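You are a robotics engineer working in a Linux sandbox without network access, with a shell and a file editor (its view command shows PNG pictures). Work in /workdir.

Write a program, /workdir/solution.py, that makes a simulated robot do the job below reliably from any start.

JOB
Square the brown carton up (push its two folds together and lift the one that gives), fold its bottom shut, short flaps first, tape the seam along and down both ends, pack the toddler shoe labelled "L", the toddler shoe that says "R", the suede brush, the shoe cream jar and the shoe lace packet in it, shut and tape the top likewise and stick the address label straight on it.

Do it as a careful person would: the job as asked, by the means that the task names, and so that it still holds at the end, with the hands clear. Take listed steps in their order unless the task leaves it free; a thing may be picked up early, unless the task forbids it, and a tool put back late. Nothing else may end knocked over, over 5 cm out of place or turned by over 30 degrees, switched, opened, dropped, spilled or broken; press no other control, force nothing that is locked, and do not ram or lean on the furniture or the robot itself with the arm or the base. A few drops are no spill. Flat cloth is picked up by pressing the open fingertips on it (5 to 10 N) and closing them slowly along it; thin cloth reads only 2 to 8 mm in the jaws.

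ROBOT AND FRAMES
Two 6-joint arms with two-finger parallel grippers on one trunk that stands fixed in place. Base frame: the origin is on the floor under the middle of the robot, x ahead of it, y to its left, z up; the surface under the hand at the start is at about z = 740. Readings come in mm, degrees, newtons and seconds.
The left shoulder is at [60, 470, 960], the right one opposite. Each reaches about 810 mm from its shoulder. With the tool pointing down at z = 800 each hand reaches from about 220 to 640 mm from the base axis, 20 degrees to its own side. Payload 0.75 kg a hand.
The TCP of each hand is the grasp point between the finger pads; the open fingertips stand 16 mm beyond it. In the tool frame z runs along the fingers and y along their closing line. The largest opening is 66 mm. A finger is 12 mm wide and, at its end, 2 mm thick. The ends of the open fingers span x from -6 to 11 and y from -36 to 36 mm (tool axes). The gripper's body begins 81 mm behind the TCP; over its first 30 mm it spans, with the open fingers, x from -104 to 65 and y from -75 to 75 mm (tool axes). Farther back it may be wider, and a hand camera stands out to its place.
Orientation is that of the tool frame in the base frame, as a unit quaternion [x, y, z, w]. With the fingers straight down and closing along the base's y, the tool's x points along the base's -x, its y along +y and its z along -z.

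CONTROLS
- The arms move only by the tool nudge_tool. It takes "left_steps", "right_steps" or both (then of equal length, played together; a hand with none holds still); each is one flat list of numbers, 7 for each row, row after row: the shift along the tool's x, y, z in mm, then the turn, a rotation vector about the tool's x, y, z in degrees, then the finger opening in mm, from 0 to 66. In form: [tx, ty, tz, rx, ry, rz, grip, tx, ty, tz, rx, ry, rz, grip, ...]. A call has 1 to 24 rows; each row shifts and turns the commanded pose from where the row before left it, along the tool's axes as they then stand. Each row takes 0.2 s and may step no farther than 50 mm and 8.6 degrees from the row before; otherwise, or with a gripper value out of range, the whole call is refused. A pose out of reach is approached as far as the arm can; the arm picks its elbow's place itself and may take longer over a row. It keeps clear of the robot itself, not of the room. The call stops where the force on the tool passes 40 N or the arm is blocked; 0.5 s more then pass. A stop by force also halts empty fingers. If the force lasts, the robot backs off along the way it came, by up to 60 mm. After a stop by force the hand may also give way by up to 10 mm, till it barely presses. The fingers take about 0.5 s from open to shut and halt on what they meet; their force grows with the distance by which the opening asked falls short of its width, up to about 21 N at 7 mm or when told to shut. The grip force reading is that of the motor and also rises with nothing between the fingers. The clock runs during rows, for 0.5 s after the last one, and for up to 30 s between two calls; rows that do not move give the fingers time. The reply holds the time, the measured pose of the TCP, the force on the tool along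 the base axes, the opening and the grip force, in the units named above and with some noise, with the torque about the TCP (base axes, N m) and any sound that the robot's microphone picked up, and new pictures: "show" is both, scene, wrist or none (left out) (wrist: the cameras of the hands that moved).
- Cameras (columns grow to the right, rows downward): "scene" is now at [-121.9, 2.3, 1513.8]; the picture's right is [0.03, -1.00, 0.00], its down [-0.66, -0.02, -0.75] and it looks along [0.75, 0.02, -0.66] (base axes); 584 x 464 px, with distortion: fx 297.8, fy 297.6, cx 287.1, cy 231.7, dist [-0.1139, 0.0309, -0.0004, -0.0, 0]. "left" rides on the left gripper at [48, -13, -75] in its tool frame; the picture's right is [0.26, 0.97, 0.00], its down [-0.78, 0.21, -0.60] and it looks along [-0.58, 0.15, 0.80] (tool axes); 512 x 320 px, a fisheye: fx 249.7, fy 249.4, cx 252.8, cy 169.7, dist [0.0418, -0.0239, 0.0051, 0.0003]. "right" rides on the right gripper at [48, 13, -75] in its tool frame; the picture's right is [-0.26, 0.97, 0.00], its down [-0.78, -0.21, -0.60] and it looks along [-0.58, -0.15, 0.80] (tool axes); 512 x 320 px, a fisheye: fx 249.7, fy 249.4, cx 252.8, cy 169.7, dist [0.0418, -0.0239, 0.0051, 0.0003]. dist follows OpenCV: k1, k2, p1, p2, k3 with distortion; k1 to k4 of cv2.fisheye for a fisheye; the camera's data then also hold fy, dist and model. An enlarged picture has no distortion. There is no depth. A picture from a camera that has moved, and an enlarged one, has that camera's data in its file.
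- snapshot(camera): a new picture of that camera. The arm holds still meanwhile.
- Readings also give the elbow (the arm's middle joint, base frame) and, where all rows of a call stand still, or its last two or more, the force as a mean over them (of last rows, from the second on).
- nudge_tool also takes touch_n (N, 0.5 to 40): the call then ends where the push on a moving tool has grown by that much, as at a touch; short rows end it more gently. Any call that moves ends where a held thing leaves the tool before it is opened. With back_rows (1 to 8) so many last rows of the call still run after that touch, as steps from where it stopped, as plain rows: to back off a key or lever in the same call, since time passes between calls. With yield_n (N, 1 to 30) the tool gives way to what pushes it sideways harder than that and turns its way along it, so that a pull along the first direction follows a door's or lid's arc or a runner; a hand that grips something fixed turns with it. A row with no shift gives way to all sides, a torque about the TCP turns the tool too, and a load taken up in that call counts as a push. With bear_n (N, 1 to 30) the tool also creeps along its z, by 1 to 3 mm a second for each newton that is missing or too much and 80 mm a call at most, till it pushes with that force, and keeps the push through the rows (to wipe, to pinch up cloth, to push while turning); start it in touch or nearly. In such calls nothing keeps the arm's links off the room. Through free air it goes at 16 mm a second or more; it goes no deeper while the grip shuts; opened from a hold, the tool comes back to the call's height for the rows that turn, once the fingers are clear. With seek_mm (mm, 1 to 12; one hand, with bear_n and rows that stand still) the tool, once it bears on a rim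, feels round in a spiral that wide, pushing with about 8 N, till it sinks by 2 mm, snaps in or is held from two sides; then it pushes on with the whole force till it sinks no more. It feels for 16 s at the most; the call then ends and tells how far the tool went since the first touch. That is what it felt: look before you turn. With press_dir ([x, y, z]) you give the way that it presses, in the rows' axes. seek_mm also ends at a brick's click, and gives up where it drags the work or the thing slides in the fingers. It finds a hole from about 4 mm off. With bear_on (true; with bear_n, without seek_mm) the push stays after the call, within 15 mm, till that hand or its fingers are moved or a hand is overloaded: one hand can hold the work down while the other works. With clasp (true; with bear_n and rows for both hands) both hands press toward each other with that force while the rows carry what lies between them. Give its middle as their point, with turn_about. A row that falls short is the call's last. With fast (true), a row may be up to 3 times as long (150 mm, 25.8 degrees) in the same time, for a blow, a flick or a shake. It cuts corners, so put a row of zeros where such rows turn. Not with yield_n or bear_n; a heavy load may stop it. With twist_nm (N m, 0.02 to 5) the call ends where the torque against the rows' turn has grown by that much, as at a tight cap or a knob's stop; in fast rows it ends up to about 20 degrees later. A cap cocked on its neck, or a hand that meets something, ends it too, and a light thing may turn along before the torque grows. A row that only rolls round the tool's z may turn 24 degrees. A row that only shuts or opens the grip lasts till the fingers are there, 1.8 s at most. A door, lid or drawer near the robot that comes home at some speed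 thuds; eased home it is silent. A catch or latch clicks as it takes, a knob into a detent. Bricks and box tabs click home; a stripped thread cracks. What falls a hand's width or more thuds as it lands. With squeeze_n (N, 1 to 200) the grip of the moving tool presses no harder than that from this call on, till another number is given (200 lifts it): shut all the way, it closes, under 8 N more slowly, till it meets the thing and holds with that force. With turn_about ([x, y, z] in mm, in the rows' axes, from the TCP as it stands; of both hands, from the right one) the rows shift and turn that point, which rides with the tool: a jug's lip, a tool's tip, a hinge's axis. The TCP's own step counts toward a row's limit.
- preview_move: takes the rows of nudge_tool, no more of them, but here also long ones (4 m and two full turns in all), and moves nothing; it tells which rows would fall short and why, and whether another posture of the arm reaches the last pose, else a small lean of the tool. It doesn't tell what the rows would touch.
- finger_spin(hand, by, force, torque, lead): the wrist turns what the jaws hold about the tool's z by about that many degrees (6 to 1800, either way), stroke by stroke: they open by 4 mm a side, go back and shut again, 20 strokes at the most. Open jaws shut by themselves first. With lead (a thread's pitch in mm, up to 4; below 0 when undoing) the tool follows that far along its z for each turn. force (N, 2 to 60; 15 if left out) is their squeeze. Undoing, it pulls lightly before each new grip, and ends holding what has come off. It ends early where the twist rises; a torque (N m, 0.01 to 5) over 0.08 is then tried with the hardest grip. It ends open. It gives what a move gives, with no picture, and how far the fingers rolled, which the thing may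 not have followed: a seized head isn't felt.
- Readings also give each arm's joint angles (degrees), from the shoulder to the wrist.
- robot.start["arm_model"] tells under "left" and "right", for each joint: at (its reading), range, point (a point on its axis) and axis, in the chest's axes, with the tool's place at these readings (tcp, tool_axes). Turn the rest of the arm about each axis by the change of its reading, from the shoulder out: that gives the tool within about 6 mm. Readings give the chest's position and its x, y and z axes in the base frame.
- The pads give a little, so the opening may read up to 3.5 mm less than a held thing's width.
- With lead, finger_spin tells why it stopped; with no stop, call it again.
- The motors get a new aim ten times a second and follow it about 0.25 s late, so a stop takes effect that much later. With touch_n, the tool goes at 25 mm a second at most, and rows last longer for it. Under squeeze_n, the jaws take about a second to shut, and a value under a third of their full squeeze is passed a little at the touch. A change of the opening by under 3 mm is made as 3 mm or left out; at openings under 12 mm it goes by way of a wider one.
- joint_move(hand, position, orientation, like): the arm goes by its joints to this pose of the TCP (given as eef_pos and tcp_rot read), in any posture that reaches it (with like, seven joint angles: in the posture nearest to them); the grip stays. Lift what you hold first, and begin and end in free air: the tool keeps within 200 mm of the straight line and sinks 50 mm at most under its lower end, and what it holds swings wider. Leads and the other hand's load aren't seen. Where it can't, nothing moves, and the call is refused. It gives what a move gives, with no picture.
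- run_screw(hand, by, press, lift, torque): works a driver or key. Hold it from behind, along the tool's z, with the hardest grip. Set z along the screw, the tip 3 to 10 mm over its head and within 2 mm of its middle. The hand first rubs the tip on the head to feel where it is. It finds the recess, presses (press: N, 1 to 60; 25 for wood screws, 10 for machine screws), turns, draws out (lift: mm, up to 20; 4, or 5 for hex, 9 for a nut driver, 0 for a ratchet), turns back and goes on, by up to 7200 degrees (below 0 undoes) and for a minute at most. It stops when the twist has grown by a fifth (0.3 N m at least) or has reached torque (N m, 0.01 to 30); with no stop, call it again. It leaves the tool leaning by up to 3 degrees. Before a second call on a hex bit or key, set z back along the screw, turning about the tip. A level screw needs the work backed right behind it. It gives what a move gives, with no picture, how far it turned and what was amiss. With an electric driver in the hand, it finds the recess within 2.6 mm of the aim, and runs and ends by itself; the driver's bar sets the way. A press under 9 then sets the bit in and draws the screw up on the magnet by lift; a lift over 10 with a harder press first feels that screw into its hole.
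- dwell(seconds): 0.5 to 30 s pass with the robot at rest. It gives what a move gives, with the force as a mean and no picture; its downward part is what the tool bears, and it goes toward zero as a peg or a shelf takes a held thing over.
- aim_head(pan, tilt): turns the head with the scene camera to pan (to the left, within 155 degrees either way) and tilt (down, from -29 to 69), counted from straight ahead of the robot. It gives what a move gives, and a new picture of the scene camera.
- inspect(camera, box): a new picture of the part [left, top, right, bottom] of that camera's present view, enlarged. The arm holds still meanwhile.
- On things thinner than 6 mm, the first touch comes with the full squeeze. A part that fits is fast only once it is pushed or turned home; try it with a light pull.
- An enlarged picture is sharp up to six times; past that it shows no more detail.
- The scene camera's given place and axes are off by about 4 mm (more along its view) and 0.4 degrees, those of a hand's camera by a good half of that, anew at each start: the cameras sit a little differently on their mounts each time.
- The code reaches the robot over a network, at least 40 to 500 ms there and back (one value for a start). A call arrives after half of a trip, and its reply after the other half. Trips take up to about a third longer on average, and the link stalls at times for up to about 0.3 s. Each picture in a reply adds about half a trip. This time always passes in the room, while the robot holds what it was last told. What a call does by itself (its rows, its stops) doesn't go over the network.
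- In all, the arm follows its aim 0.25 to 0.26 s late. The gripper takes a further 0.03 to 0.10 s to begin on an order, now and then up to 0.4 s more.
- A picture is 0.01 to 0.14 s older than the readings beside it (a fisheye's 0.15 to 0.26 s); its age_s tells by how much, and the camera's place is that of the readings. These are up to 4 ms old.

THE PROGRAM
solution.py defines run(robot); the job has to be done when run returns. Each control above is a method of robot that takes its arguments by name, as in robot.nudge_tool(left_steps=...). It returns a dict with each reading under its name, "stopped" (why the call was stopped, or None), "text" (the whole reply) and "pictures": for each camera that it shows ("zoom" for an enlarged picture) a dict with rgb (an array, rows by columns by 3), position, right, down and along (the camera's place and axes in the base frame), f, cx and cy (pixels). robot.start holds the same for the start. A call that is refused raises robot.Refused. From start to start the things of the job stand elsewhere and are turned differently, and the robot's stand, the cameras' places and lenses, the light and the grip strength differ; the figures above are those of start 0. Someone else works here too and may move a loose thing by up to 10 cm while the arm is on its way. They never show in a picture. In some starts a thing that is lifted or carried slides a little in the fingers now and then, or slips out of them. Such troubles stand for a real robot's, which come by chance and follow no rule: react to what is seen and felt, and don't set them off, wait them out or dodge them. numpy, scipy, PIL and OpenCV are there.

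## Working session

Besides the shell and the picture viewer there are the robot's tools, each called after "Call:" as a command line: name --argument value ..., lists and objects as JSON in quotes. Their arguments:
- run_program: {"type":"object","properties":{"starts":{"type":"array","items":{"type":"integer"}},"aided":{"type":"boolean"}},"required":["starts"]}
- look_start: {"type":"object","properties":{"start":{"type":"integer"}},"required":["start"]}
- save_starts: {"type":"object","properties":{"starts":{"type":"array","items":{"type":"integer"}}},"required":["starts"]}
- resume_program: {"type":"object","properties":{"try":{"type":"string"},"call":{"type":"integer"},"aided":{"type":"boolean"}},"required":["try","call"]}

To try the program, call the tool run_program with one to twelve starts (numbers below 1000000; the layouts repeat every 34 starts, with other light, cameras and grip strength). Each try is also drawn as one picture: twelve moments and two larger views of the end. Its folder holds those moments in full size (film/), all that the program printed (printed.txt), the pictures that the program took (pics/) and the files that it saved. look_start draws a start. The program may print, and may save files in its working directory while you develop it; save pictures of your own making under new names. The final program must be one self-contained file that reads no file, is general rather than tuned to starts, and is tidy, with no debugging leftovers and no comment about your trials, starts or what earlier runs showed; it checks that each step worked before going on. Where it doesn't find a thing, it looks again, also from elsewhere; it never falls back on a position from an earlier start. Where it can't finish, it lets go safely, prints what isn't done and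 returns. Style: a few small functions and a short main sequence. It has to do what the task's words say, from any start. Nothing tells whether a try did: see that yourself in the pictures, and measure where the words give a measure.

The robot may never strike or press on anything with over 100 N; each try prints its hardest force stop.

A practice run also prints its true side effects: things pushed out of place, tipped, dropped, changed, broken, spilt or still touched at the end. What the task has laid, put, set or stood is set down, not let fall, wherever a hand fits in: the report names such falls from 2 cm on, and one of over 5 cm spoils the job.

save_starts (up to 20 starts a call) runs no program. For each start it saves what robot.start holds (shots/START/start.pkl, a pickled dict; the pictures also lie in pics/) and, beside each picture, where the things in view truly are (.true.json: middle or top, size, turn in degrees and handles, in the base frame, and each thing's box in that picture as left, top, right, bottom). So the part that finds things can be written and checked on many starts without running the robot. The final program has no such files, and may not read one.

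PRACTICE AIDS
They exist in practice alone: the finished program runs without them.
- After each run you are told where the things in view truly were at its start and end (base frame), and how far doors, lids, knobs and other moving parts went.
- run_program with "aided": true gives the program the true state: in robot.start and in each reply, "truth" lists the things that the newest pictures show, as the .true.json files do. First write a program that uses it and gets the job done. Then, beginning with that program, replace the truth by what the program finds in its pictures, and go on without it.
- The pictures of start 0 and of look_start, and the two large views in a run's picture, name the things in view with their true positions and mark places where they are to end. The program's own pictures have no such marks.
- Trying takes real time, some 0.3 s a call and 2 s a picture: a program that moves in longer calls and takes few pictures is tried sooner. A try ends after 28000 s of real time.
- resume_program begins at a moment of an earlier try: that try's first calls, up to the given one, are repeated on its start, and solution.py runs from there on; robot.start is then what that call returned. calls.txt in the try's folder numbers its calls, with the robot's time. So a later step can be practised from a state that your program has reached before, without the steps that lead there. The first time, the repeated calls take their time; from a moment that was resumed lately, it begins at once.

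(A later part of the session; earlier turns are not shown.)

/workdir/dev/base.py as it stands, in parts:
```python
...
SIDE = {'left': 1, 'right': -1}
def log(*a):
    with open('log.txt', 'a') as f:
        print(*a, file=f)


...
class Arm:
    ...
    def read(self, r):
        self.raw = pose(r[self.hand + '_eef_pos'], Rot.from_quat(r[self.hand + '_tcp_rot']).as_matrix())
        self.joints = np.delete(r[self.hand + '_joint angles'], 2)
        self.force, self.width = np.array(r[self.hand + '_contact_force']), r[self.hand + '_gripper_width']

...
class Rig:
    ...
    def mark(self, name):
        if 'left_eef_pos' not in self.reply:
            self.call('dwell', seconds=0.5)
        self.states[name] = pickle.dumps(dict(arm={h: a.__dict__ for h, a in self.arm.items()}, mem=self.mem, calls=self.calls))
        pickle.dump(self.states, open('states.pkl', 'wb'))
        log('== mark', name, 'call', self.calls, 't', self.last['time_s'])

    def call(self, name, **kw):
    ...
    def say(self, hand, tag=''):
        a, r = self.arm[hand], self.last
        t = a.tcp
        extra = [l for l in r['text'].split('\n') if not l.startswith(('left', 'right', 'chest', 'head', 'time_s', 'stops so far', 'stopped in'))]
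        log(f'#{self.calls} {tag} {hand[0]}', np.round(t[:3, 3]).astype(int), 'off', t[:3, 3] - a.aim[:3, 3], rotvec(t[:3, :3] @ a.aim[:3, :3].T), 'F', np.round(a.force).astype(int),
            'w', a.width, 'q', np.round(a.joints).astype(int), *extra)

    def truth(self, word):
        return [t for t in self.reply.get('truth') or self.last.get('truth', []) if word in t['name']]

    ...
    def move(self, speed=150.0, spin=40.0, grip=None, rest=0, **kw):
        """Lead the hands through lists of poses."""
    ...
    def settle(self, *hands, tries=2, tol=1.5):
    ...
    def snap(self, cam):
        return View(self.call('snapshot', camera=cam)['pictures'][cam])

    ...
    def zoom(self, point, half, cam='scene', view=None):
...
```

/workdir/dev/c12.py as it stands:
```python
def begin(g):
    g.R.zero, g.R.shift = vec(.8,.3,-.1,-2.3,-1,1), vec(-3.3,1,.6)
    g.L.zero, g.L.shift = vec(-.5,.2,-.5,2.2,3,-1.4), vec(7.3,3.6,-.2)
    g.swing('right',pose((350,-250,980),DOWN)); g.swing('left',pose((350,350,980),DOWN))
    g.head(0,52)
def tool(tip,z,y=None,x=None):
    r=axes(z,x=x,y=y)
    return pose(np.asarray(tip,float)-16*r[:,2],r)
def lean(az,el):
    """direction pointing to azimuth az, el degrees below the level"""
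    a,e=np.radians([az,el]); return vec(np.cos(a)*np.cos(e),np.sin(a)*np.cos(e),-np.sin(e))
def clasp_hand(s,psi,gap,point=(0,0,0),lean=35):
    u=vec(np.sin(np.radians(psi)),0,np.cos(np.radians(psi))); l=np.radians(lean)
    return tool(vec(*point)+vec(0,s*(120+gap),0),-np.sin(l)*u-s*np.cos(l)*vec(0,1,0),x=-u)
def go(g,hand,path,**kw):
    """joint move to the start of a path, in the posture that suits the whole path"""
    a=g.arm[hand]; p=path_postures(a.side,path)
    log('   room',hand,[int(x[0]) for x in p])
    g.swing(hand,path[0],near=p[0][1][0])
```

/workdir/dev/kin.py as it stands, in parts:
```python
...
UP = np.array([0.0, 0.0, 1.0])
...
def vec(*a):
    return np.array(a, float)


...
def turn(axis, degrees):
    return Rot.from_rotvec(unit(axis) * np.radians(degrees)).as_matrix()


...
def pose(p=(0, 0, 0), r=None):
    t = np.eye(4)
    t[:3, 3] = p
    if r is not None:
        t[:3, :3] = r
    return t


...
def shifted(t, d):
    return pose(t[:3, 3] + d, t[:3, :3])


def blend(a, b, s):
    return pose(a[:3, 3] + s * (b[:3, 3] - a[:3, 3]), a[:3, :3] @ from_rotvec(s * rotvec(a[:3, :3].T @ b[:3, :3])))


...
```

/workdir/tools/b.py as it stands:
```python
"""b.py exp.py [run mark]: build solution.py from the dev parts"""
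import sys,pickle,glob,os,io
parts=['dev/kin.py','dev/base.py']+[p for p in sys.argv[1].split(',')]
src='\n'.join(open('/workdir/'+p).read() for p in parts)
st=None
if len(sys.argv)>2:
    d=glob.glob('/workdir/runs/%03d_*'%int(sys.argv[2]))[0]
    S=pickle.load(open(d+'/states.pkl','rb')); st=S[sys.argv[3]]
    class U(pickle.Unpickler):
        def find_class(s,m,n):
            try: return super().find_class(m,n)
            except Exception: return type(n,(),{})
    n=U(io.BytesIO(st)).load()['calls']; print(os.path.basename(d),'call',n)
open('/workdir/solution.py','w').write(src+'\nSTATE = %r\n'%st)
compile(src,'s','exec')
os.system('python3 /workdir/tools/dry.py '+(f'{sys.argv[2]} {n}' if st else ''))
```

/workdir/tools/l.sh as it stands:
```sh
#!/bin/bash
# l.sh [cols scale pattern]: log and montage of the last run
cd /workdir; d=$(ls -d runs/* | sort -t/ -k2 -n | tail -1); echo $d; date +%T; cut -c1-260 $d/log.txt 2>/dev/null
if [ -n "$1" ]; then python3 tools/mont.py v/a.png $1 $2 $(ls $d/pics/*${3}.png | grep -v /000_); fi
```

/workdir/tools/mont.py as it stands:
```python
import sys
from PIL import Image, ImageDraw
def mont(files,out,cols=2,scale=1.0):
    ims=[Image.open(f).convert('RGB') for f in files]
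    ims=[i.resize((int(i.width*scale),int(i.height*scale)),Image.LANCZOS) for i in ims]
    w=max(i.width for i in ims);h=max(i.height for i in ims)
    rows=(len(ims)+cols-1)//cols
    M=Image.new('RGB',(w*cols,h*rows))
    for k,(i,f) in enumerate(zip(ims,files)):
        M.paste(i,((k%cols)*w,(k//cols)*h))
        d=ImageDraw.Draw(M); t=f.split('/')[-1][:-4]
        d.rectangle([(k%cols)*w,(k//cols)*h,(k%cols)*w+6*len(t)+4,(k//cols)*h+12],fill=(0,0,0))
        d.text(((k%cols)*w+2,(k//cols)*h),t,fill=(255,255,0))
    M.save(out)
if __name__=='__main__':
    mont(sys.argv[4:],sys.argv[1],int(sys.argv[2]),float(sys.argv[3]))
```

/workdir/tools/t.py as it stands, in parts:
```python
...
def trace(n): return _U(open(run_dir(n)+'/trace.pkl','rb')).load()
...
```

Call:
resume_program --try "016_start12" --call 33 --aided true

```text
start 12: the program ran to its end; ended at 93 s after 14 calls; force stops 0; side effects: pc carton back is still touched; picture: runs/017_start12/film.png
truly, at the start (base frame, mm): brown carton middle [441.0, 100.0, 742.0], turned -90.0 degrees; toddler shoe middle [371.0, 385.0, 762.0], turned 0.0 degrees; brown carton inside top [396.0, 100.0, 828.0], turned -90.0 degrees; toddler shoe middle [669.0, 396.0, 762.0], turned -71.0 degrees; suede brush middle [504.0, 267.0, 754.0], turned -34.0 degrees; shoe cream jar middle [558.0, 453.0, 759.0], turned -73.0 degrees; shoe lace packet middle [606.0, 263.0, 751.0], turned -88.0 degrees; address label middle [511.0, -450.0, 815.0], turned -90.0 degrees; brown carton back bottom flap middle [347.0, -70.0, 752.0], turned to 0.0 degrees (shut 90.0, open 0.0); brown carton back wall middle [441.0, -70.0, 752.0], turned to 178.0 degrees (shut 90.0, open 0.0); brown carton front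 bottom flap middle [347.0, 100.0, 742.0], turned to 0.0 degrees (shut 90.0, open 0.0); brown carton back top flap middle [535.0, -70.0, 752.0], turned to 0.0 degrees (shut 90.0, open 0.0); brown carton left bottom flap middle [351.0, 135.0, 749.0], turned to 0.0 degrees (shut 90.0, open 0.0); brown carton left wall middle [441.0, 135.0, 749.0], turned to 2.0 degrees (shut 90.0, open 0.0); red tape gun middle [455.0, -298.0, 769.0], turned 5.0 degrees; brown carton front top flap middle [535.0, 100.0, 742.0], turned to 0.0 degrees (shut 90.0, open 0.0)
truly, at the end (base frame, mm): brown carton middle [489.0, -16.0, 742.0], turned -67.0 degrees; toddler shoe middle [371.0, 385.0, 762.0], turned 0.0 degrees; toddler shoe middle [669.0, 396.0, 762.0], turned -71.0 degrees; suede brush middle [503.0, 280.0, 754.0], turned -23.0 degrees; shoe cream jar middle [558.0, 453.0, 759.0], turned -73.0 degrees; shoe lace packet middle [614.0, 265.0, 751.0], turned -77.0 degrees; address label middle [511.0, -450.0, 815.0], turned -90.0 degrees; brown carton right bottom flap middle [454.0, -121.0, 828.0], turned to 49.8 degrees (shut 90.0, open 0.0); brown carton left wall middle [440.0, 102.0, 829.0], turned to 93.9 degrees (shut 90.0, open 0.0); brown carton back wall middle [487.0, -4.0, 916.0], turned to 86.1 degrees (shut 90.0, open 0.0); brown carton left bottom flap middle [357.0, 67.0, 830.0], turned to 0.0 degrees (shut 90.0, open 0.0); brown carton back bottom flap middle [400.0, -41.0, 918.0], turned to -1.2 degrees (shut 90.0, open 0.0); brown carton right wall middle [536.0, -122.0, 830.0], turned to 93.9 degrees (shut 90.0, open 0.0); brown carton left top flap middle [523.0, 137.0, 828.0], turned to 0.1 degrees (shut 90.0, open 0.0); red tape gun middle [455.0,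 -298.0, 769.0], turned 5.0 degrees; brown carton back top flap middle [573.0, 33.0, 914.0], turned to 0.0 degrees (shut 90.0, open 0.0)
truly, parts that move: brown carton back bottom flap turns from 90 (shut) to 0 (open) degrees: 0 at the start, -5.5 to 0 on the way, -1.2 at the end; brown carton back wall turns from 90 (shut) to 0 (open) degrees: 178 at the start, 86.1 to 178 on the way, 86.1 at the end; brown carton front bottom flap turns from 90 (shut) to 0 (open) degrees: 0 at the start, 0 to 1.2 on the way, 1.1 at the end; brown carton back top flap turns from 90 (shut) to 0 (open) degrees: 0 at the start, 0 to 0 on the way, 0 at the end; brown carton left bottom flap turns from 90 (shut) to 0 (open) degrees: 0 at the start, 0 to 0 on the way, 0 at the end; brown carton left wall turns from 90 (shut) to 0 (open) degrees: 2 at the start, 2 to 93.9 on the way, 93.9 at the end; brown carton front top flap turns from 90 (shut) to 0 (open) degrees: 0 at the start, 0 to 0 on the way, 0 at the end; brown carton right wall turns from 90 (shut) to 0 (open) degrees: 84.6 at the start, 84.4 to 93.9 on the way, 93.9 at the end
```

```bash
cd /workdir; tools/l.sh 3 0.8 zoom
```

```text
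runs/017_start12
21:27:06
   room left [33, -105]
   room right [24, -98]
#40  l [434 238 850] off [ 3.9 10.4 -2.4] [0.5 0.2 1.2] F [-8 14  7] w 65.5 q [ 21  26 140 -34 -64 -56]
#40  r [476 -35 853] off [ 10.7 -12.9   0.6] [-0.2  0.2 -1.8] F [ -3 -15   4] w 65.8 q [ 37  41 101 -40 -40 -40]
    btf=0 bw=92 c [463, 105, 744] y-81 t1 kbf=-1 lbf=0 ltf=0 lw=88 rbf=50 rtf=-0 rw=88
== mark clasp call 40 t 78.5
#42  l [430  85 946] off [ 5.4 -1.1 22.9] [-3.  -2.4  0.2] F [-4  2 18] w 64.5 q [  28   31   88 -113  -71  100]
#42  r [ 423 -167  916] off [-1.4 -0.4 -6.7] [-0.6  0.9  0. ] F [-8 -2  1] w 65.5 q [  17   30   95 -114  -74   93]
    btf=0 bw=92 c [489, -16, 742] y-67 t0 c inside [448, -34, 828] y-67 tNone kbf=-1 lbf=0 ltf=0 lw=88 rbf=50 rw=88
#44  l [434  77 943] off [ 9.5 -9.  57.7] [-6.1 -5.3 -0.2] F [-2  0 37] w 62.9 q [  29   33   88 -110  -70   95]
#44  r [ 422 -167  878] off [-2.7 -1.  -6.8] [-0.6  1.   0.3] F [1 1 3] w 65.5 q [  17   34   96 -112  -71   88]
    btf=0 bw=95 c [489, -16, 742] y-67 t0 c inside [448, -34, 828] y-67 tNone kbf=-3 lbf=0 ltf=0 lw=85 rbf=50 rw=85
== mark stood call 44 t 88.8
    bw=86 c [489, -16, 742] y-67 t1 c inside [449, -33, 829] y-67 tNone kbf=-1 lbf=0 ltf=0 lw=94 rbf=50 rw=94
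== mark end call 47 t 93.0
```

View /workdir/v/a.png

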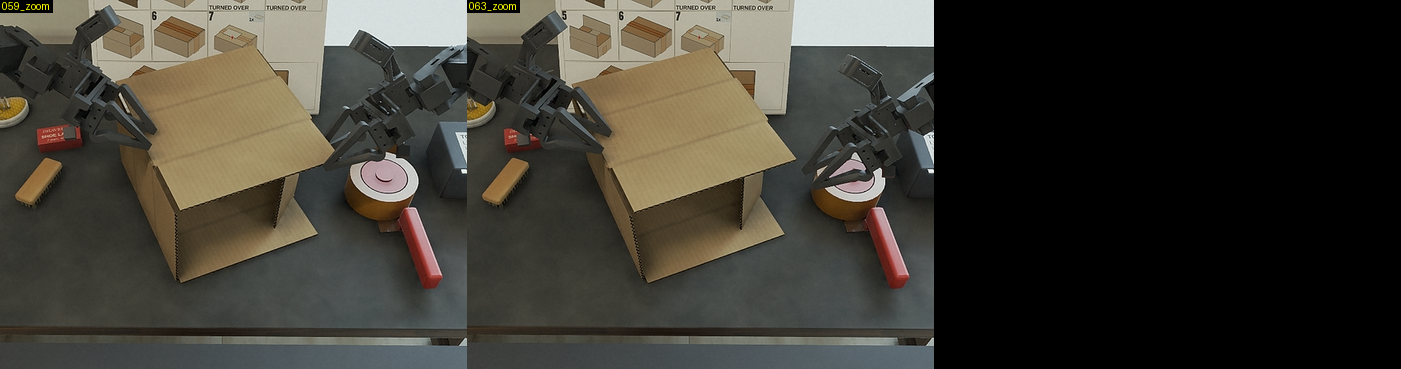

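```bash
cd /workdir; ls runs/017_start12/film; tail -16 runs/017_start12/calls.txt | cut -c1-150; python3 - <<'E'
import sys; sys.path.insert(0,'/workdir/tools')
from t import *
for t in trace(17):
    if t['n'] in (39,40,41,42):
        print(t['n'],t['r']['time_s'],t['r']['stopped'],[(h,t['arm'][h]['tcp'][:3,3],t['arm'][h]['aim'][:3,3],t['arm'][h]['force']) for h in t['arm']],[ (x['name'][13:],x['centre']) for x in t['r'].get('truth',[]) if 'wall' in x['name']])
E
```

```text
00_34s.png
01_41s.png
02_48s.png
03_48s.png
04_56s.png
05_64s.png
06_70s.png
07_76s.png
08_84s.png
09_84s.png
10_91s.png
11_93s.png
32 63.8 s inspect
33 65.2 s dwell
34 67.2 s nudge_tool
35 70.3 s joint_move
36 72.0 s joint_move
37 74.0 s nudge_tool
38 75.2 s nudge_tool
39 76.5 s nudge_tool
40 78.5 s nudge_tool
41 84.1 s nudge_tool
42 86.3 s nudge_tool
43 86.5 s inspect
44 88.8 s nudge_tool
45 91.4 s nudge_tool
46 91.7 s inspect
47 93.0 s dwell
39 76.5 None [('left', array([426.8, 249.4, 850.9]), array([427. , 249.6, 852.6]), array([-1.8,  0.9,  0.4])), ('right', array([465.9, -42.2, 846.6]), array([468.2, -43.8, 852.6]), array([ 1.3,  1.6, -1.9]))] [('right wall', [472.0, -17.0, 828.0]), ('left wall', [439.0, 224.0, 829.0]), ('back wall', [456.0, 99.0, 915.0])]
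40 78.5 None [('left', array([434. , 238.2, 850.2]), array([430.1, 227.8, 852.6]), array([-8.4, 13.8,  6.8])), ('right', array([475.8, -34.9, 853.2]), array([465.2, -22. , 852.6]), array([ -3.3, -14.9,   3.5]))] [('left wall', [444.0, 223.0, 829.0]), ('right wall', [483.0, -17.0, 833.0]), ('back wall', [464.0, 101.0, 918.0])]
41 84.1 None [('left', array([419.3,  85.5, 936.1]), array([418.9,  86.1, 932.5]), array([-5.7,  3.3,  8.1])), ('right', array([ 417.6, -167.9,  925. ]), array([ 418.9, -166.1,  932.5]), array([-7.7, -3.8, -0.4]))] [('left wall', [442.0, 94.0, 829.0]), ('back wall', [490.0, -19.0, 921.0]), ('right wall', [537.0, -130.0, 840.0])]
42 86.3 None [('left', array([430. ,  85. , 945.9]), array([424.6,  86.1, 922.9]), array([-4.3,  2.3, 18.3])), ('right', array([ 423.2, -166.5,  916.3]), array([ 424.6, -166.1,  922.9]), array([-7.6, -1.5,  0.8]))] [('left wall', [442.0, 94.0, 829.0]), ('back wall', [491.0, -20.0, 915.0]), ('right wall', [538.0, -130.0, 829.0])]
```

View /workdir/runs/017_start12/film.png

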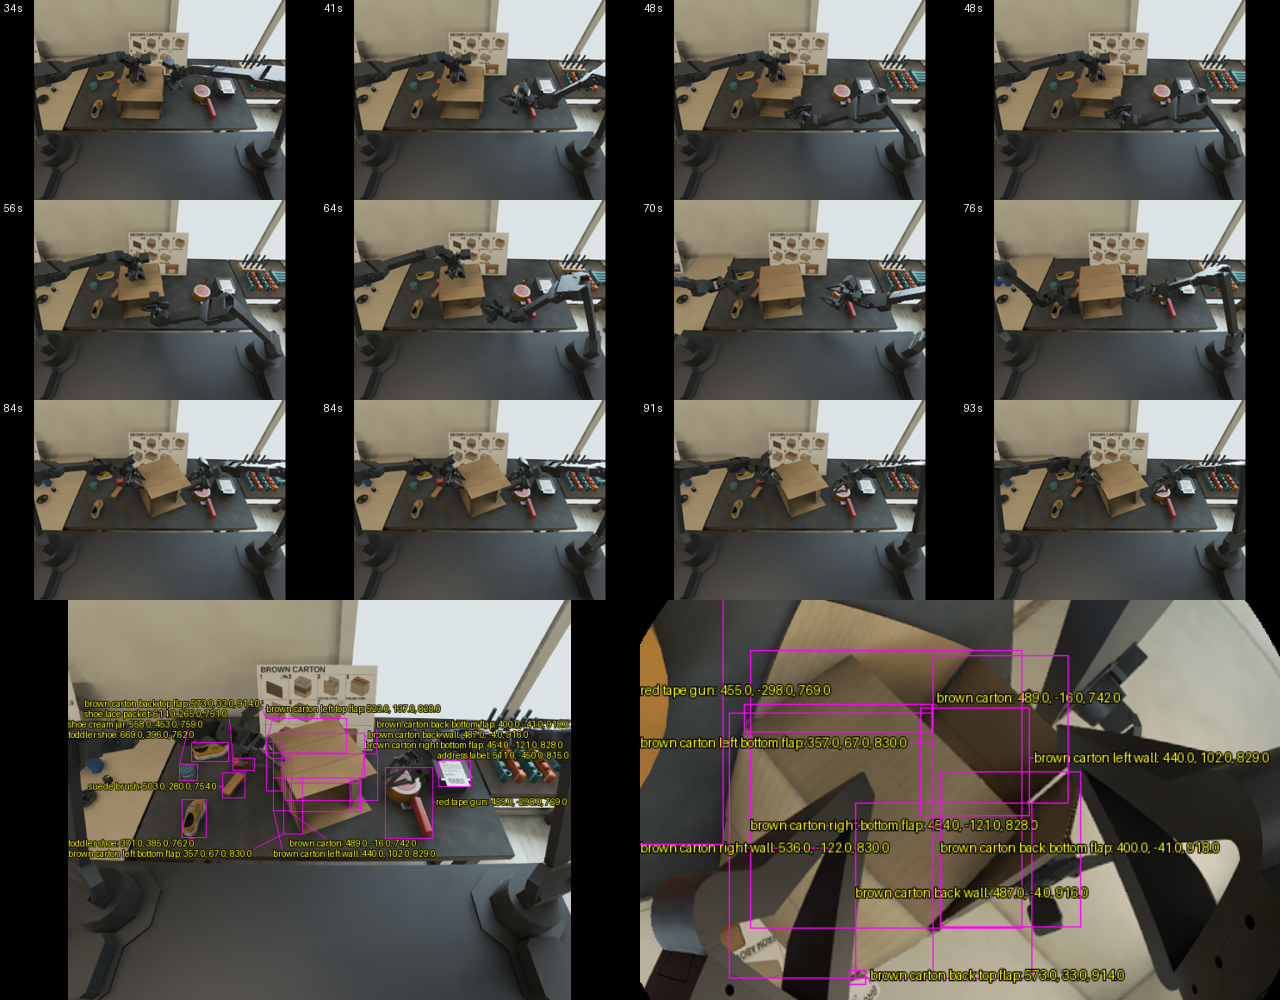

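```bash
cd /workdir; cat > dev/e13.py <<'E'
def walls(g): log('    ',[(x['name'][13:18],[int(c) for c in x['centre']],x.get('now')) for x in g.truth('wall')])
def main(g):
    K=pose((455.5,104,828),turn(UP,8))
    K1=pose((400,-40,915))
    H=lambda s,gap: clasp_hand(s,-60,gap,(0,0,20))
    v=g.snap('right'); v=g.snap('left')
    g.call('dwell',seconds=3); walls(g)
    for k in [shifted(K,UP*z) for z in (10,25,40)]+[blend(shifted(K,UP*40),K1,s) for s in (.25,.5,1)]+[K1@pose(r=turn((0,1,0),a)) for a in (20,45)]:
        g.move(left=k@H(1,-7),right=k@H(-1,-7),speed=100,rest=2); g.say('left'); g.say('right'); walls(g)
E
python3 tools/b.py dev/c12.py,dev/e13.py 17 clasp
```

```text
dry ok
017_start12 call 40
```

Call:
resume_program --try "017_start12" --call 40 --aided true

```text
start 12: the program ran to its end; ended at 97 s after 11 calls; force stops 0; side effects: pc carton back bottom is still touched; picture: runs/018_start12/film.png
truly, at the start (base frame, mm): brown carton middle [441.0, 100.0, 742.0], turned -90.0 degrees; toddler shoe middle [371.0, 385.0, 762.0], turned 0.0 degrees; brown carton inside top [396.0, 100.0, 828.0], turned -90.0 degrees; toddler shoe middle [669.0, 396.0, 762.0], turned -71.0 degrees; suede brush middle [504.0, 267.0, 754.0], turned -34.0 degrees; shoe cream jar middle [558.0, 453.0, 759.0], turned -73.0 degrees; shoe lace packet middle [606.0, 263.0, 751.0], turned -88.0 degrees; address label middle [511.0, -450.0, 815.0], turned -90.0 degrees; brown carton back bottom flap middle [347.0, -70.0, 752.0], turned to 0.0 degrees (shut 90.0, open 0.0); brown carton back wall middle [441.0, -70.0, 752.0], turned to 178.0 degrees (shut 90.0, open 0.0); brown carton front bottom flap middle [347.0, 100.0, 742.0], turned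 to 0.0 degrees (shut 90.0, open 0.0); brown carton back top flap middle [535.0, -70.0, 752.0], turned to 0.0 degrees (shut 90.0, open 0.0); brown carton left bottom flap middle [351.0, 135.0, 749.0], turned to 0.0 degrees (shut 90.0, open 0.0); brown carton left wall middle [441.0, 135.0, 749.0], turned to 2.0 degrees (shut 90.0, open 0.0); red tape gun middle [455.0, -298.0, 769.0], turned 5.0 degrees; brown carton front top flap middle [535.0, 100.0, 742.0], turned to 0.0 degrees (shut 90.0, open 0.0)
truly, at the end (base frame, mm): brown carton middle [467.0, -23.0, 754.0], turned -68.0 degrees; toddler shoe middle [371.0, 385.0, 762.0], turned 0.0 degrees; toddler shoe middle [669.0, 396.0, 762.0], turned -71.0 degrees; suede brush middle [503.0, 280.0, 754.0], turned -23.0 degrees; shoe cream jar middle [558.0, 453.0, 759.0], turned -73.0 degrees; shoe lace packet middle [614.0, 265.0, 751.0], turned -77.0 degrees; address label middle [511.0, -450.0, 815.0], turned -90.0 degrees; brown carton right bottom flap middle [433.0, -133.0, 853.0], turned to 49.8 degrees (shut 90.0, open 0.0); brown carton left wall middle [424.0, 89.0, 830.0], turned to 83.9 degrees (shut 90.0, open 0.0); brown carton back bottom flap middle [385.0, -58.0, 933.0], turned to -4.1 degrees (shut 90.0, open 0.0); brown carton left bottom flap middle [341.0, 56.0, 832.0], turned to 0.0 degrees (shut 90.0, open 0.0); brown carton back wall middle [472.0, -24.0, 927.0], turned to 96.1 degrees (shut 90.0, open 0.0); brown carton right wall middle [515.0, -136.0, 851.0], turned to 83.9 degrees (shut 90.0, open 0.0); brown carton left top flap middle [508.0, 122.0, 828.0], turned to 0.1 degrees (shut 90.0, open 0.0); brown carton back top flap middle [559.0, 11.0, 925.0], turned to 0.0 degrees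 (shut 90.0, open 0.0); brown carton front bottom flap middle [380.0, -58.0, 757.0], turned to 0.9 degrees (shut 90.0, open 0.0)
truly, parts that move: brown carton back bottom flap turns from 90 (shut) to 0 (open) degrees: 0 at the start, -9.3 to 0 on the way, -4.1 at the end; brown carton back wall turns from 90 (shut) to 0 (open) degrees: 178 at the start, 92.2 to 178 on the way, 96.1 at the end; brown carton front bottom flap turns from 90 (shut) to 0 (open) degrees: 0 at the start, 0 to 1.1 on the way, 0.9 at the end; brown carton back top flap turns from 90 (shut) to 0 (open) degrees: 0 at the start, 0 to 0 on the way, 0 at the end; brown carton left bottom flap turns from 90 (shut) to 0 (open) degrees: 0 at the start, 0 to 0 on the way, 0 at the end; brown carton left wall turns from 90 (shut) to 0 (open) degrees: 2 at the start, 2 to 87.8 on the way, 83.9 at the end; brown carton front top flap turns from 90 (shut) to 0 (open) degrees: 0 at the start, 0 to 0 on the way, 0 at the end; brown carton right bottom flap turns from 90 (shut) to 0 (open) degrees: 59.7 at the start, 49.8 to 59.7 on the way, 49.8 at the end
```

```bash
cd /workdir; tools/l.sh 2 1 t
```

```text
runs/018_start12
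21:29:47
     [('right', [485, -18, 832], 87.6), ('left ', [445, 222, 829], 87.6), ('back ', [465, 100, 917], 92.4)]
#44  l [436 237 859] off [ 6.3  9.4 -3.7] [0.9 0.3 1.4] F [ 3  8 -8] w 65.8 q [ 21  24 140 -34 -62 -55]
#44  r [479 -35 862] off [ 13.4 -13.3  -0.4] [-0.4  0.1 -2. ] F [ 8 -6 -7] w 65.8 q [ 37  40 101 -41 -39 -39]
     [('right', [486, -17, 841], 85.5), ('left ', [444, 222, 829], 85.5), ('back ', [465, 100, 922], 94.5)]
#45  l [434 237 870] off [ 3.5  8.9 -7.7] [0.7 0.4 1.3] F [ 4  8 -9] w 66.0 q [ 21  22 141 -35 -60 -54]
#45  r [476 -34 876] off [ 11.3 -12.4  -1.8] [-0.6 -0.  -1.8] F [ 6 -3 -7] w 65.8 q [ 37  38 101 -42 -38 -37]
     [('right', [484, -17, 854], 82.8), ('left ', [444, 222, 829], 82.8), ('back ', [464, 102, 928], 97.2)]
#46  l [434 236 886] off [ 3.9  7.9 -6.6] [0.7 0.6 1.3] F [ 4  7 -7] w 65.8 q [ 22  18 141 -36 -57 -51]
#46  r [475 -34 888] off [ 10.2 -11.8  -4.5] [-0.8  0.1 -1.9] F [ 8 -2 -7] w 65.8 q [ 37  36 101 -43 -36 -36]
     [('right', [482, -16, 867], 80.0), ('left ', [444, 221, 829], 80.0), ('back ', [463, 102, 934], 100.0)]
#47  l [424 202 897] off [ 3.1  9.  -7.5] [1.1 0.9 1.3] F [-1 11 -7] w 66.0 q [ 28  16 139 -33 -52 -50]
#47  r [454 -69 896] off [  7.  -10.3  -8.1] [-1.   0.7 -1.3] F [ 9 -2 -5] w 65.5 q [ 36  29 112 -40 -39 -39]
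     [('right', [484, -47, 865], 79.9), ('left ', [446, 191, 829], 79.9), ('back ', [465, 70, 933], 100.1)]
#48  l [409 159 909] off [-1.9  2.2 -6.8] [ 0.8  1.  -0.3] F [ 1  1 -7] w 65.8 q [ 35  15 136 -30 -49 -49]
#48  r [426 -97 909] off [-2.9 -2.7 -6.7] [-0.6  0.7  0. ] F [ 7  4 -6] w 65.5 q [ 35  23 121 -38 -42 -42]
     [('left ', [440, 154, 829], 83.5), ('right', [521, -73, 863], 83.5), ('back ', [481, 43, 933], 96.5)]
#49  l [391  87 935] off [-0.6  0.5 -4.2] [ 0.6  0.5 -0.1] F [-3  4 -2] w 66.0 q [ 45  15 128 -25 -40 -49]
#49  r [ 392 -167  931] off [ 0.2 -1.  -9. ] [-0.8  0.8  0.2] F [ 6  5 -6] w 65.5 q [ 30  10 137 -38 -44 -44]
     [('left ', [414, 74, 834], 83.5), ('right', [486, -154, 882], 83.5), ('back ', [452, -31, 944], 96.5)]
#50  l [399  88 931] off [-1.5  1.7 -9.6] [0.6 1.1 0.1] F [ 0  0 -6] w 65.8 q [ 41  14 122 -59 -30  -2]
#50  r [ 399 -168  932] off [-1.8 -1.5 -8.9] [-0.6  1.1 -0.2] F [-1  0 -6] w 65.5 q [ 26   9 130 -66 -36  -2]
     [('left ', [418, 80, 830], 83.7), ('right', [501, -145, 871], 83.7), ('back ', [460, -26, 937], 96.3)]
#51  l [410  87 930] off [-1.5  0.9 -7.8] [ 0.5  0.6 -0.2] F [-6  4  2] w 65.8 q [  36   18  110 -101  -39   55]
#51  r [ 409 -168  928] off [-2.8 -2.1 -9.9] [-0.9  1.1  0.4] F [-6 -1 -1] w 65.5 q [ 22  13 118 -99 -44  46]
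     [('left ', [424, 89, 830], 83.9), ('back ', [472, -24, 927], 96.1), ('right', [515, -136, 851], 83.9)]
== mark end call 51 t 97.0
```

View /workdir/v/a.png

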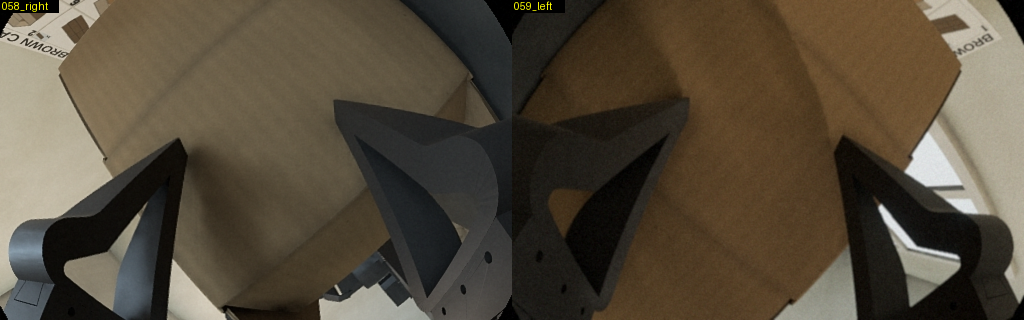

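```bash
cd /workdir; cat > dev/e13.py <<'E'
def walls(g): log('    ',[(x['name'][13:18],[int(c) for c in x['centre']],x.get('now')) for x in g.truth('wall')])
def main(g):
    K=pose((455.5,104,828),turn(UP,8))
    K1=pose((400,-40,915))
    H=lambda s,gap: clasp_hand(s,-60,gap,(0,0,20))
    for k in [shifted(K,UP*z) for z in (0,10,25,40)]+[blend(shifted(K,UP*40),K1,s) for s in (.5,1)]+[K1@pose(r=turn((0,1,0),a)) for a in (45,90)]:
        g.move(left=k@H(1,-22),right=k@H(-1,-22),speed=100,rest=2); g.say('left'); g.say('right'); walls(g)
    g.zoom(vec(400,-40,880),250)
E
python3 tools/b.py dev/c12.py,dev/e13.py 17 clasp
```

```text
dry ok
017_start12 call 40
```

Call:
resume_program --try "017_start12" --call 40 --aided true

```text
start 12: the program ran to its end; ended at 95 s after 10 calls; force stops 0; side effects: none; picture: runs/019_start12/film.png
truly, at the start (base frame, mm): brown carton middle [441.0, 100.0, 742.0], turned -90.0 degrees; toddler shoe middle [371.0, 385.0, 762.0], turned 0.0 degrees; brown carton inside top [396.0, 100.0, 828.0], turned -90.0 degrees; toddler shoe middle [669.0, 396.0, 762.0], turned -71.0 degrees; suede brush middle [504.0, 267.0, 754.0], turned -34.0 degrees; shoe cream jar middle [558.0, 453.0, 759.0], turned -73.0 degrees; shoe lace packet middle [606.0, 263.0, 751.0], turned -88.0 degrees; address label middle [511.0, -450.0, 815.0], turned -90.0 degrees; brown carton back bottom flap middle [347.0, -70.0, 752.0], turned to 0.0 degrees (shut 90.0, open 0.0); brown carton back wall middle [441.0, -70.0, 752.0], turned to 178.0 degrees (shut 90.0, open 0.0); brown carton front bottom flap middle [347.0, 100.0, 742.0], turned to 0.0 degrees (shut 90.0, open 0.0); brown carton back top flap middle [535.0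, -70.0, 752.0], turned to 0.0 degrees (shut 90.0, open 0.0); brown carton left bottom flap middle [351.0, 135.0, 749.0], turned to 0.0 degrees (shut 90.0, open 0.0); brown carton left wall middle [441.0, 135.0, 749.0], turned to 2.0 degrees (shut 90.0, open 0.0); red tape gun middle [455.0, -298.0, 769.0], turned 5.0 degrees; brown carton front top flap middle [535.0, 100.0, 742.0], turned to 0.0 degrees (shut 90.0, open 0.0)
truly, at the end (base frame, mm): brown carton middle [430.0, 100.0, 742.0], turned -76.0 degrees; toddler shoe middle [371.0, 385.0, 762.0], turned 0.0 degrees; brown carton inside top [386.0, 89.0, 828.0], turned -76.0 degrees; toddler shoe middle [669.0, 396.0, 762.0], turned -71.0 degrees; suede brush middle [502.0, 283.0, 754.0], turned -20.0 degrees; shoe cream jar middle [558.0, 453.0, 759.0], turned -73.0 degrees; shoe lace packet middle [614.0, 265.0, 751.0], turned -77.0 degrees; address label middle [511.0, -450.0, 815.0], turned -90.0 degrees; brown carton back wall middle [460.0, -23.0, 859.0], turned to 138.3 degrees (shut 90.0, open 0.0); brown carton back bottom flap middle [369.0, -46.0, 865.0], turned to -8.9 degrees (shut 90.0, open 0.0); brown carton right bottom flap middle [386.0, -94.0, 806.0], turned to 13.4 degrees (shut 90.0, open 0.0); brown carton left wall middle [416.0, 156.0, 802.0], turned to 41.7 degrees (shut 90.0, open 0.0); brown carton right wall middle [474.0, -80.0, 799.0], turned to 41.7 degrees (shut 90.0, open 0.0); brown carton back top flap middle [551.0, -1.0, 859.0], turned to 0.0 degrees (shut 90.0, open 0.0); brown carton left bottom flap middle [328.0, 134.0, 802.0], turned to 0.0 degrees (shut 90.0, open 0.0); brown carton left top flap middle [503.0, 177.0, 802.0], turned to 0.1 degrees (shut 90.0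, open 0.0)
truly, parts that move: brown carton back bottom flap turns from 90 (shut) to 0 (open) degrees: 0 at the start, -16.3 to 0 on the way, -8.9 at the end; brown carton back wall turns from 90 (shut) to 0 (open) degrees: 178 at the start, 92.2 to 178 on the way, 138.3 at the end; brown carton front bottom flap turns from 90 (shut) to 0 (open) degrees: 0 at the start, 0 to 1.1 on the way, 0.7 at the end; brown carton back top flap turns from 90 (shut) to 0 (open) degrees: 0 at the start, 0 to 0 on the way, 0 at the end; brown carton left bottom flap turns from 90 (shut) to 0 (open) degrees: 0 at the start, 0 to 0 on the way, 0 at the end; brown carton left wall turns from 90 (shut) to 0 (open) degrees: 2 at the start, 2 to 87.8 on the way, 41.7 at the end; brown carton front top flap turns from 90 (shut) to 0 (open) degrees: 0 at the start, 0 to 0.3 on the way, 0.3 at the end; brown carton right wall turns from 90 (shut) to 0 (open) degrees: 87.8 at the start, 40 to 87.8 on the way, 41.7 at the end
```

```bash
cd /workdir; tools/l.sh 2 0.7 zoom
```

```text
runs/019_start12
21:31:47
#41  l [441 227 851] off [ 8.8 14.  -1.1] [ 0.3 -0.1  2.3] F [-6 18  8] w 65.0 q [ 23  27 138 -31 -63 -56]
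#41  r [486 -31 852] off [ 23.4 -23.5  -0.1] [-0.   0.8 -3.9] F [ -1 -18   4] w 66.0 q [ 37  42  99 -38 -38 -40]
     [('left ', [452, 212, 828], 68.5), ('right', [499, -17, 897], 68.4), ('back ', [477, 91, 949], 111.6)]
#42  l [439 223 857] off [ 7.  10.3 -5.6] [0.6 0.6 1.7] F [ 2 10 -7] w 65.8 q [ 24  25 138 -32 -61 -55]
#42  r [485 -26 870] off [ 22.1 -19.3   7. ] [ 0.8  1.2 -3.5] F [  5 -11  -2] w 66.0 q [ 38  40  98 -39 -37 -37]
     [('left ', [450, 209, 828], 62.7), ('right', [498, -13, 914], 62.7), ('back ', [476, 90, 957], 117.3)]
#43  l [436 221 871] off [ 4.3  8.1 -6.7] [1.  0.6 1.2] F [ 4  7 -8] w 65.8 q [ 24  22 139 -32 -58 -53]
#43  r [481 -21 885] off [ 17.4 -13.8   7.7] [ 1.1  0.6 -2.8] F [ 8 -5 -2] w 66.0 q [ 38  38  99 -40 -36 -36]
     [('left ', [445, 208, 828], 58.9), ('right', [493, -7, 930], 58.9), ('back ', [471, 93, 965], 121.1)]
#44  l [431 214 887] off [-0.9  1.4 -5.3] [0.4 0.8 0.2] F [ 3  0 -9] w 66.0 q [ 25  19 139 -34 -56 -51]
#44  r [465 -10 892] off [ 1.7 -2.7 -0.5] [-0.   0.7 -0.6] F [ 6  2 -6] w 65.5 q [ 40  36  99 -43 -35 -34]
     [('left ', [437, 204, 828], 50.6), ('right', [502, 10, 959], 50.6), ('back ', [472, 99, 979], 129.4)]
#45  l [409 147 908] off [-2.8  4.4 -8. ] [0.6 1.  0.2] F [ 0  2 -6] w 66.0 q [ 37  16 135 -27 -48 -50]
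#45  r [426 -81 909] off [-1.2 -1.8 -7.6] [-0.9  1.  -0. ] F [ 6  4 -5] w 65.5 q [ 37  24 119 -36 -39 -42]
     [('right', [494, -48, 927], 40.0), ('left ', [439, 163, 822], 40.0), ('back ', [475, 25, 954], 140.0)]
#46  l [391  71 938] off [-1.  -0.1 -1.8] [ 0.3  0.1 -0.2] F [-4  6  1] w 65.8 q [ 47  16 126 -22 -39 -51]
#46  r [ 393 -153  931] off [ 0.6 -1.5 -8.9] [-0.7  0.9  0. ] F [ 5  3 -4] w 65.5 q [ 32  11 135 -35 -43 -45]
     [('right', [460, -115, 927], 40.4), ('left ', [422, 100, 822], 40.4), ('back ', [447, -40, 954], 139.6)]
#47  l [410  72 930] off [-1.8  1.  -8.3] [ 0.8  0.8 -0.1] F [-7  4  0] w 65.8 q [  38   19  108 -102  -38   57]
#47  r [ 410 -152  929] off [-1.6 -1.  -9. ] [-0.6  0.7  0.1] F [-4  0  0] w 65.5 q [ 25  14 116 -98 -42  47]
     [('back ', [457, -2, 896], 130.9), ('right', [473, -72, 835], 49.1), ('left ', [415, 163, 815], 49.1)]
#48  l [423  72 916] off [-2.   1.1 -7.1] [ 0.8  0.6 -0.1] F [-8  5  1] w 65.8 q [  30   35   86 -115  -70  104]
#48  r [ 422 -151  916] off [-3.1 -0.4 -6.8] [-0.6  0.6  0.4] F [-8 -2  1] w 65.5 q [  19   30   94 -113  -72   94]
     [('back ', [460, -23, 859], 138.3), ('left ', [416, 156, 802], 41.7), ('right', [474, -80, 799], 41.7)]
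== mark end call 50 t 95.3
```

```bash
cd /workdir
cat > dev/e14.py <<'E'
def main(g):
    begin(g)
    c=lambda: (g.truth('brown carton')[0]['centre'],g.truth('brown carton')[0]['yaw'])
    for name,z,y,w in (('perp',-UP,(0,1,0),0),('perp open',-UP,(0,1,0),40),('lean about y',lean(0,55),(0,1,0),0),('lean about y open',lean(0,55),(0,1,0),50),('lean about x',lean(90,55),(0,1,1),0),('lean -y',lean(90,55),(-1,0,0),0)):
        T=lambda yy,zz: tool((440,yy,zz),z,y=y)
        g.move(right=T(-40,790),grip=w,rest=1); g.settle('right')
        g.move(right=T(-40,742),speed=40,rest=2); g.say('right',name); log(c())
        g.move(right=T(-65,742),speed=30,rest=2); g.say('right'); log(c())
        g.move(right=T(-25,742),speed=30,rest=2); g.say('right'); log(c())
        g.move(right=T(-40,790))
E
python3 tools/b.py dev/c12.py,dev/e14.py
```

```text
DRY FAIL IndexError('list index out of range') [(398, "g.move(right=T(-40,742),speed=40,rest=2); g.say('right',name); log(c())"), (394, "c=lambda: (g.truth('brown carton')[0]['centre'],g.truth('brown carton')[0]['yaw'])")]
```

Call:
run_program --starts '[12]' --aided true

```text
start 12: the program ran to its end; ended at 83 s after 45 calls; force stops 0; side effects: none; picture: runs/020_start12/film.png
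truly, at the start (base frame, mm): brown carton middle [441.0, 100.0, 742.0], turned -90.0 degrees; toddler shoe middle [371.0, 385.0, 762.0], turned 0.0 degrees; brown carton inside top [396.0, 100.0, 828.0], turned -90.0 degrees; toddler shoe middle [669.0, 396.0, 762.0], turned -71.0 degrees; suede brush middle [504.0, 267.0, 754.0], turned -34.0 degrees; shoe cream jar middle [558.0, 453.0, 759.0], turned -73.0 degrees; shoe lace packet middle [606.0, 263.0, 751.0], turned -88.0 degrees; address label middle [511.0, -450.0, 815.0], turned -90.0 degrees; brown carton back bottom flap middle [347.0, -70.0, 752.0], turned to 0.0 degrees (shut 90.0, open 0.0); brown carton back wall middle [441.0, -70.0, 752.0], turned to 178.0 degrees (shut 90.0, open 0.0); brown carton front bottom flap middle [347.0, 100.0, 742.0], turned to 0.0 degrees (shut 90.0, open 0.0); brown carton back top flap middle [535.0, -70.0, 752.0], turned to 0.0 degrees (shut 90.0, open 0.0); brown carton left bottom flap middle [351.0, 135.0, 749.0], turned to 0.0 degrees (shut 90.0, open 0.0); brown carton left wall middle [441.0, 135.0, 749.0], turned to 2.0 degrees (shut 90.0, open 0.0); red tape gun middle [455.0, -298.0, 769.0], turned 5.0 degrees; brown carton front top flap middle [535.0, 100.0, 742.0], turned to 0.0 degrees (shut 90.0, open 0.0)
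truly, at the end (base frame, mm): brown carton middle [488.0, 176.0, 742.0], turned -96.0 degrees; toddler shoe middle [371.0, 385.0, 762.0], turned 0.0 degrees; brown carton inside top [443.0, 181.0, 828.0], turned -96.0 degrees; toddler shoe middle [669.0, 396.0, 762.0], turned -71.0 degrees; suede brush middle [509.0, 315.0, 754.0], turned -4.0 degrees; shoe cream jar middle [558.0, 453.0, 759.0], turned -73.0 degrees; shoe lace packet middle [653.0, 289.0, 751.0], turned -67.0 degrees; address label middle [511.0, -450.0, 815.0], turned -90.0 degrees; brown carton right wall middle [466.0, -28.0, 745.0], turned to 2.0 degrees (shut 90.0, open 0.0); brown carton back wall middle [469.0, 7.0, 752.0], turned to 178.0 degrees (shut 90.0, open 0.0); brown carton right bottom flap middle [376.0, -18.0, 745.0], turned to 0.1 degrees (shut 90.0, open 0.0); brown carton back bottom flap middle [376.0, 18.0, 752.0], turned to 0.0 degrees (shut 90.0, open 0.0); brown carton right top flap middle [555.0, -37.0, 745.0], turned to 0.0 degrees (shut 90.0, open 0.0); brown carton back top flap middle [563.0, -3.0, 752.0], turned to 0.0 degrees (shut 90.0, open 0.0); red tape gun middle [455.0, -298.0, 769.0], turned 5.0 degrees; brown carton front bottom flap middle [394.0, 186.0, 742.0], turned to 0.0 degrees (shut 90.0, open 0.0)
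truly, parts that move: brown carton back bottom flap turns from 90 (shut) to 0 (open) degrees: 0 at the start, 0 to 0 on the way, 0 at the end; brown carton back wall turns from 90 (shut) to 0 (open) degrees: 178 at the start, 178 to 178 on the way, 178 at the end; brown carton front bottom flap turns from 90 (shut) to 0 (open) degrees: 0 at the start, 0 to 0 on the way, 0 at the end; brown carton back top flap turns from 90 (shut) to 0 (open) degrees: 0 at the start, 0 to 0 on the way, 0 at the end; brown carton left bottom flap turns from 90 (shut) to 0 (open) degrees: 0 at the start, 0 to 0 on the way, 0 at the end; brown carton left wall turns from 90 (shut) to 0 (open) degrees: 2 at the start, 2 to 2 on the way, 2 at the end; brown carton front top flap turns from 90 (shut) to 0 (open) degrees: 0 at the start, 0 to 0 on the way, 0 at the end; brown carton left top flap turns from 90 (shut) to 0 (open) degrees: 0 at the start, 0 to 0 on the way, -0 at the end
```

```bash
cd /workdir; tools/l.sh
```

```text
runs/020_start12
21:36:39
#7 perp r [441 -38 768] off [ 0.5  1.5 10.1] [ 0.3 -0.5  0.2] F [ -9 -10  14] w 0.0 q [48 60 48  2 72 47]
([443.0, 102.0, 746.0], -90.0)
#8  r [439 -57 768] off [-1.3  8.4 10.2] [ 1.1 -0.8  0.6] F [ 8 13  3] w 0.0 q [46 55 58  2 67 46]
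([441.0, 85.0, 746.0], -90.0)
#9  r [448 -29 768] off [ 8.1 -4.1 10.1] [ 0.5 -0.8 -0.6] F [-10 -16  14] w 0.0 q [48 63 41  2 76 48]
([451.0, 113.0, 746.0], -90.0)
#14 perp open r [445 -39 768] off [ 5.4  0.7 10.2] [ 1.  -1.   0.2] F [-10 -11  10] w 39.3 q [47 60 48  2 72 47]
([450.0, 112.0, 745.0], -91.0)
#15  r [441 -58 768] off [1.  6.7 9.8] [ 1.5 -0.9  0.2] F [ 9 13  4] w 40.8 q [46 55 58  3 66 45]
([446.0, 97.0, 746.0], -90.0)
#16  r [448 -28 768] off [ 8.  -3.2 10.2] [ 0.6 -1.  -0.5] F [ -8 -15  12] w 38.5 q [48 63 41  2 76 48]
([454.0, 126.0, 746.0], -91.0)
#21 lean about y r [434 -36 769] off [ 3.3  4.3 14.4] [ 0.6 -1.   0.3] F [-8 -9 16] w 0.0 q [ 58  49  79 -45  43  91]
([456.0, 129.0, 746.0], -91.0)
#22  r [432 -53 770] off [ 0.8 11.6 14.5] [ 1.8 -1.1  1.1] F [ 5 11  4] w 0.0 q [ 57  45  86 -49  39  95]
([453.0, 113.0, 746.0], -91.0)
#23  r [442 -27 770] off [11.1 -2.4 14.4] [ 0.3 -1.5 -0.2] F [ -5 -14  17] w 0.0 q [ 58  51  74 -44  45  90]
([463.0, 138.0, 746.0], -91.0)
#28 lean about y open r [434 -37 769] off [ 3.   3.4 14.2] [ 0.9 -1.2 -0.4] F [ -7 -10  16] w 49.1 q [ 58  48  79 -46  43  92]
([466.0, 141.0, 746.0], -92.0)
#29  r [431 -54 769] off [-0.1 10.7 14. ] [ 1.9 -1.   0.8] F [ 5 11  5] w 50.7 q [ 57  45  86 -49  39  95]
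([461.0, 129.0, 746.0], -91.0)
#30  r [439 -25 769] off [ 8.5 -0.1 14. ] [ 1.1 -1.6 -1.1] F [ -5 -15  17] w 48.6 q [ 58  51  74 -44  45  91]
([473.0, 155.0, 746.0], -92.0)
#35 lean about x r [441 -48 764] off [1.2 1.  8.8] [ 0.7 -0.4  0.1] F [-7 -6  9] w 0.0 q [38 47 83 52 38  0]
([472.0, 150.0, 746.0], -94.0)
#36  r [439 -69 764] off [-0.9  5.1  8.7] [ 0.5 -0.3 -0.1] F [7 8 0] w 0.0 q [36 45 88 54 37 -5]
([469.0, 133.0, 746.0], -94.0)
#37  r [448 -37 763] off [ 8.1 -2.9  8.3] [ 0.7 -0.6 -1.1] F [ -6 -10  11] w 0.0 q [38 49 80 50 37  3]
([478.0, 165.0, 746.0], -94.0)
#42 lean -y r [444 -45 768] off [ 4.4  4.1 12.4] [ 1.  -0.9 -0.3] F [-9 -7 14] w 0.0 q [ 38  47  82  52  37 -90]
([480.0, 167.0, 746.0], -94.0)
#43  r [443 -66 767] off [ 3.2  8.  12.3] [ 1.1 -0.9  0.2] F [6 8 2] w 0.0 q [ 36  45  87  54  37 -95]
([478.0, 150.0, 746.0], -94.0)
#44  r [450 -35 768] off [10.4 -1.3 12.6] [ 1.1 -1.2 -1.1] F [ -4 -12  14] w 0.0 q [ 38  48  80  50  37 -87]
([486.0, 180.0, 746.0], -94.0)
== mark end call 45 t 83.1
```

```bash
cd /workdir; python3 - <<'E'
s=open('dev/c12.py').read()
s=s.replace("def clasp_hand(s,psi,gap,point=(0,0,0),lean=35):","def clasp_hand(s,psi,gap,point=(0,0,0),lean=35,flip=1):").replace("x=-u)","x=-u*flip)")
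s+='''def walls(g): log('    ',[(x['name'][13:18],[int(c) for c in x['centre']],x.get('now')) for x in g.truth('wall')])
'''
open('dev/c12.py','w').write(s)
E
cat > dev/e12.py <<'E'
def main(g):
    K=pose((455.5,104,828),turn(UP,8))
    K1=pose((400,-40,915))
    Ks=[shifted(K,UP*40),K1]+[K1@pose(r=turn((0,1,0),a)) for a in range(10,91,10)]
    H=lambda s,gap: clasp_hand(s,-70,gap,(0,0,10),25,-1)
    g.move(right=shifted(g.R.aim,vec(0,-120,130)),left=shifted(g.L.aim,vec(0,150,50)),grip=66)
    for h,s in SIDE.items():
        go(g,h,[shifted(K@H(s,25),UP*120),K@H(s,25)]+[k@H(s,0) for k in Ks])
    g.move(left=K@H(1,15),right=K@H(-1,15),rest=1); g.settle('left','right')
    for gap in (4,-2,-8):
        g.move(left=K@H(1,gap),right=K@H(-1,gap),speed=20,rest=1); g.say('left'); g.say('right'); walls(g)
    g.mark('clasp')
    for k in [shifted(K,UP*z) for z in (10,40)]+[blend(shifted(K,UP*40),K1,s) for s in (.5,1)]+[K1@pose(r=turn((0,1,0),a)) for a in (45,90)]:
        g.move(left=k@H(1,-8),right=k@H(-1,-8),speed=100,rest=2); g.say('left'); g.say('right'); walls(g)
    g.zoom(vec(400,-40,880),250)
E
python3 tools/b.py dev/c12.py,dev/e12.py 16 end
```

```text
dry ok
016_start12 call 33
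```

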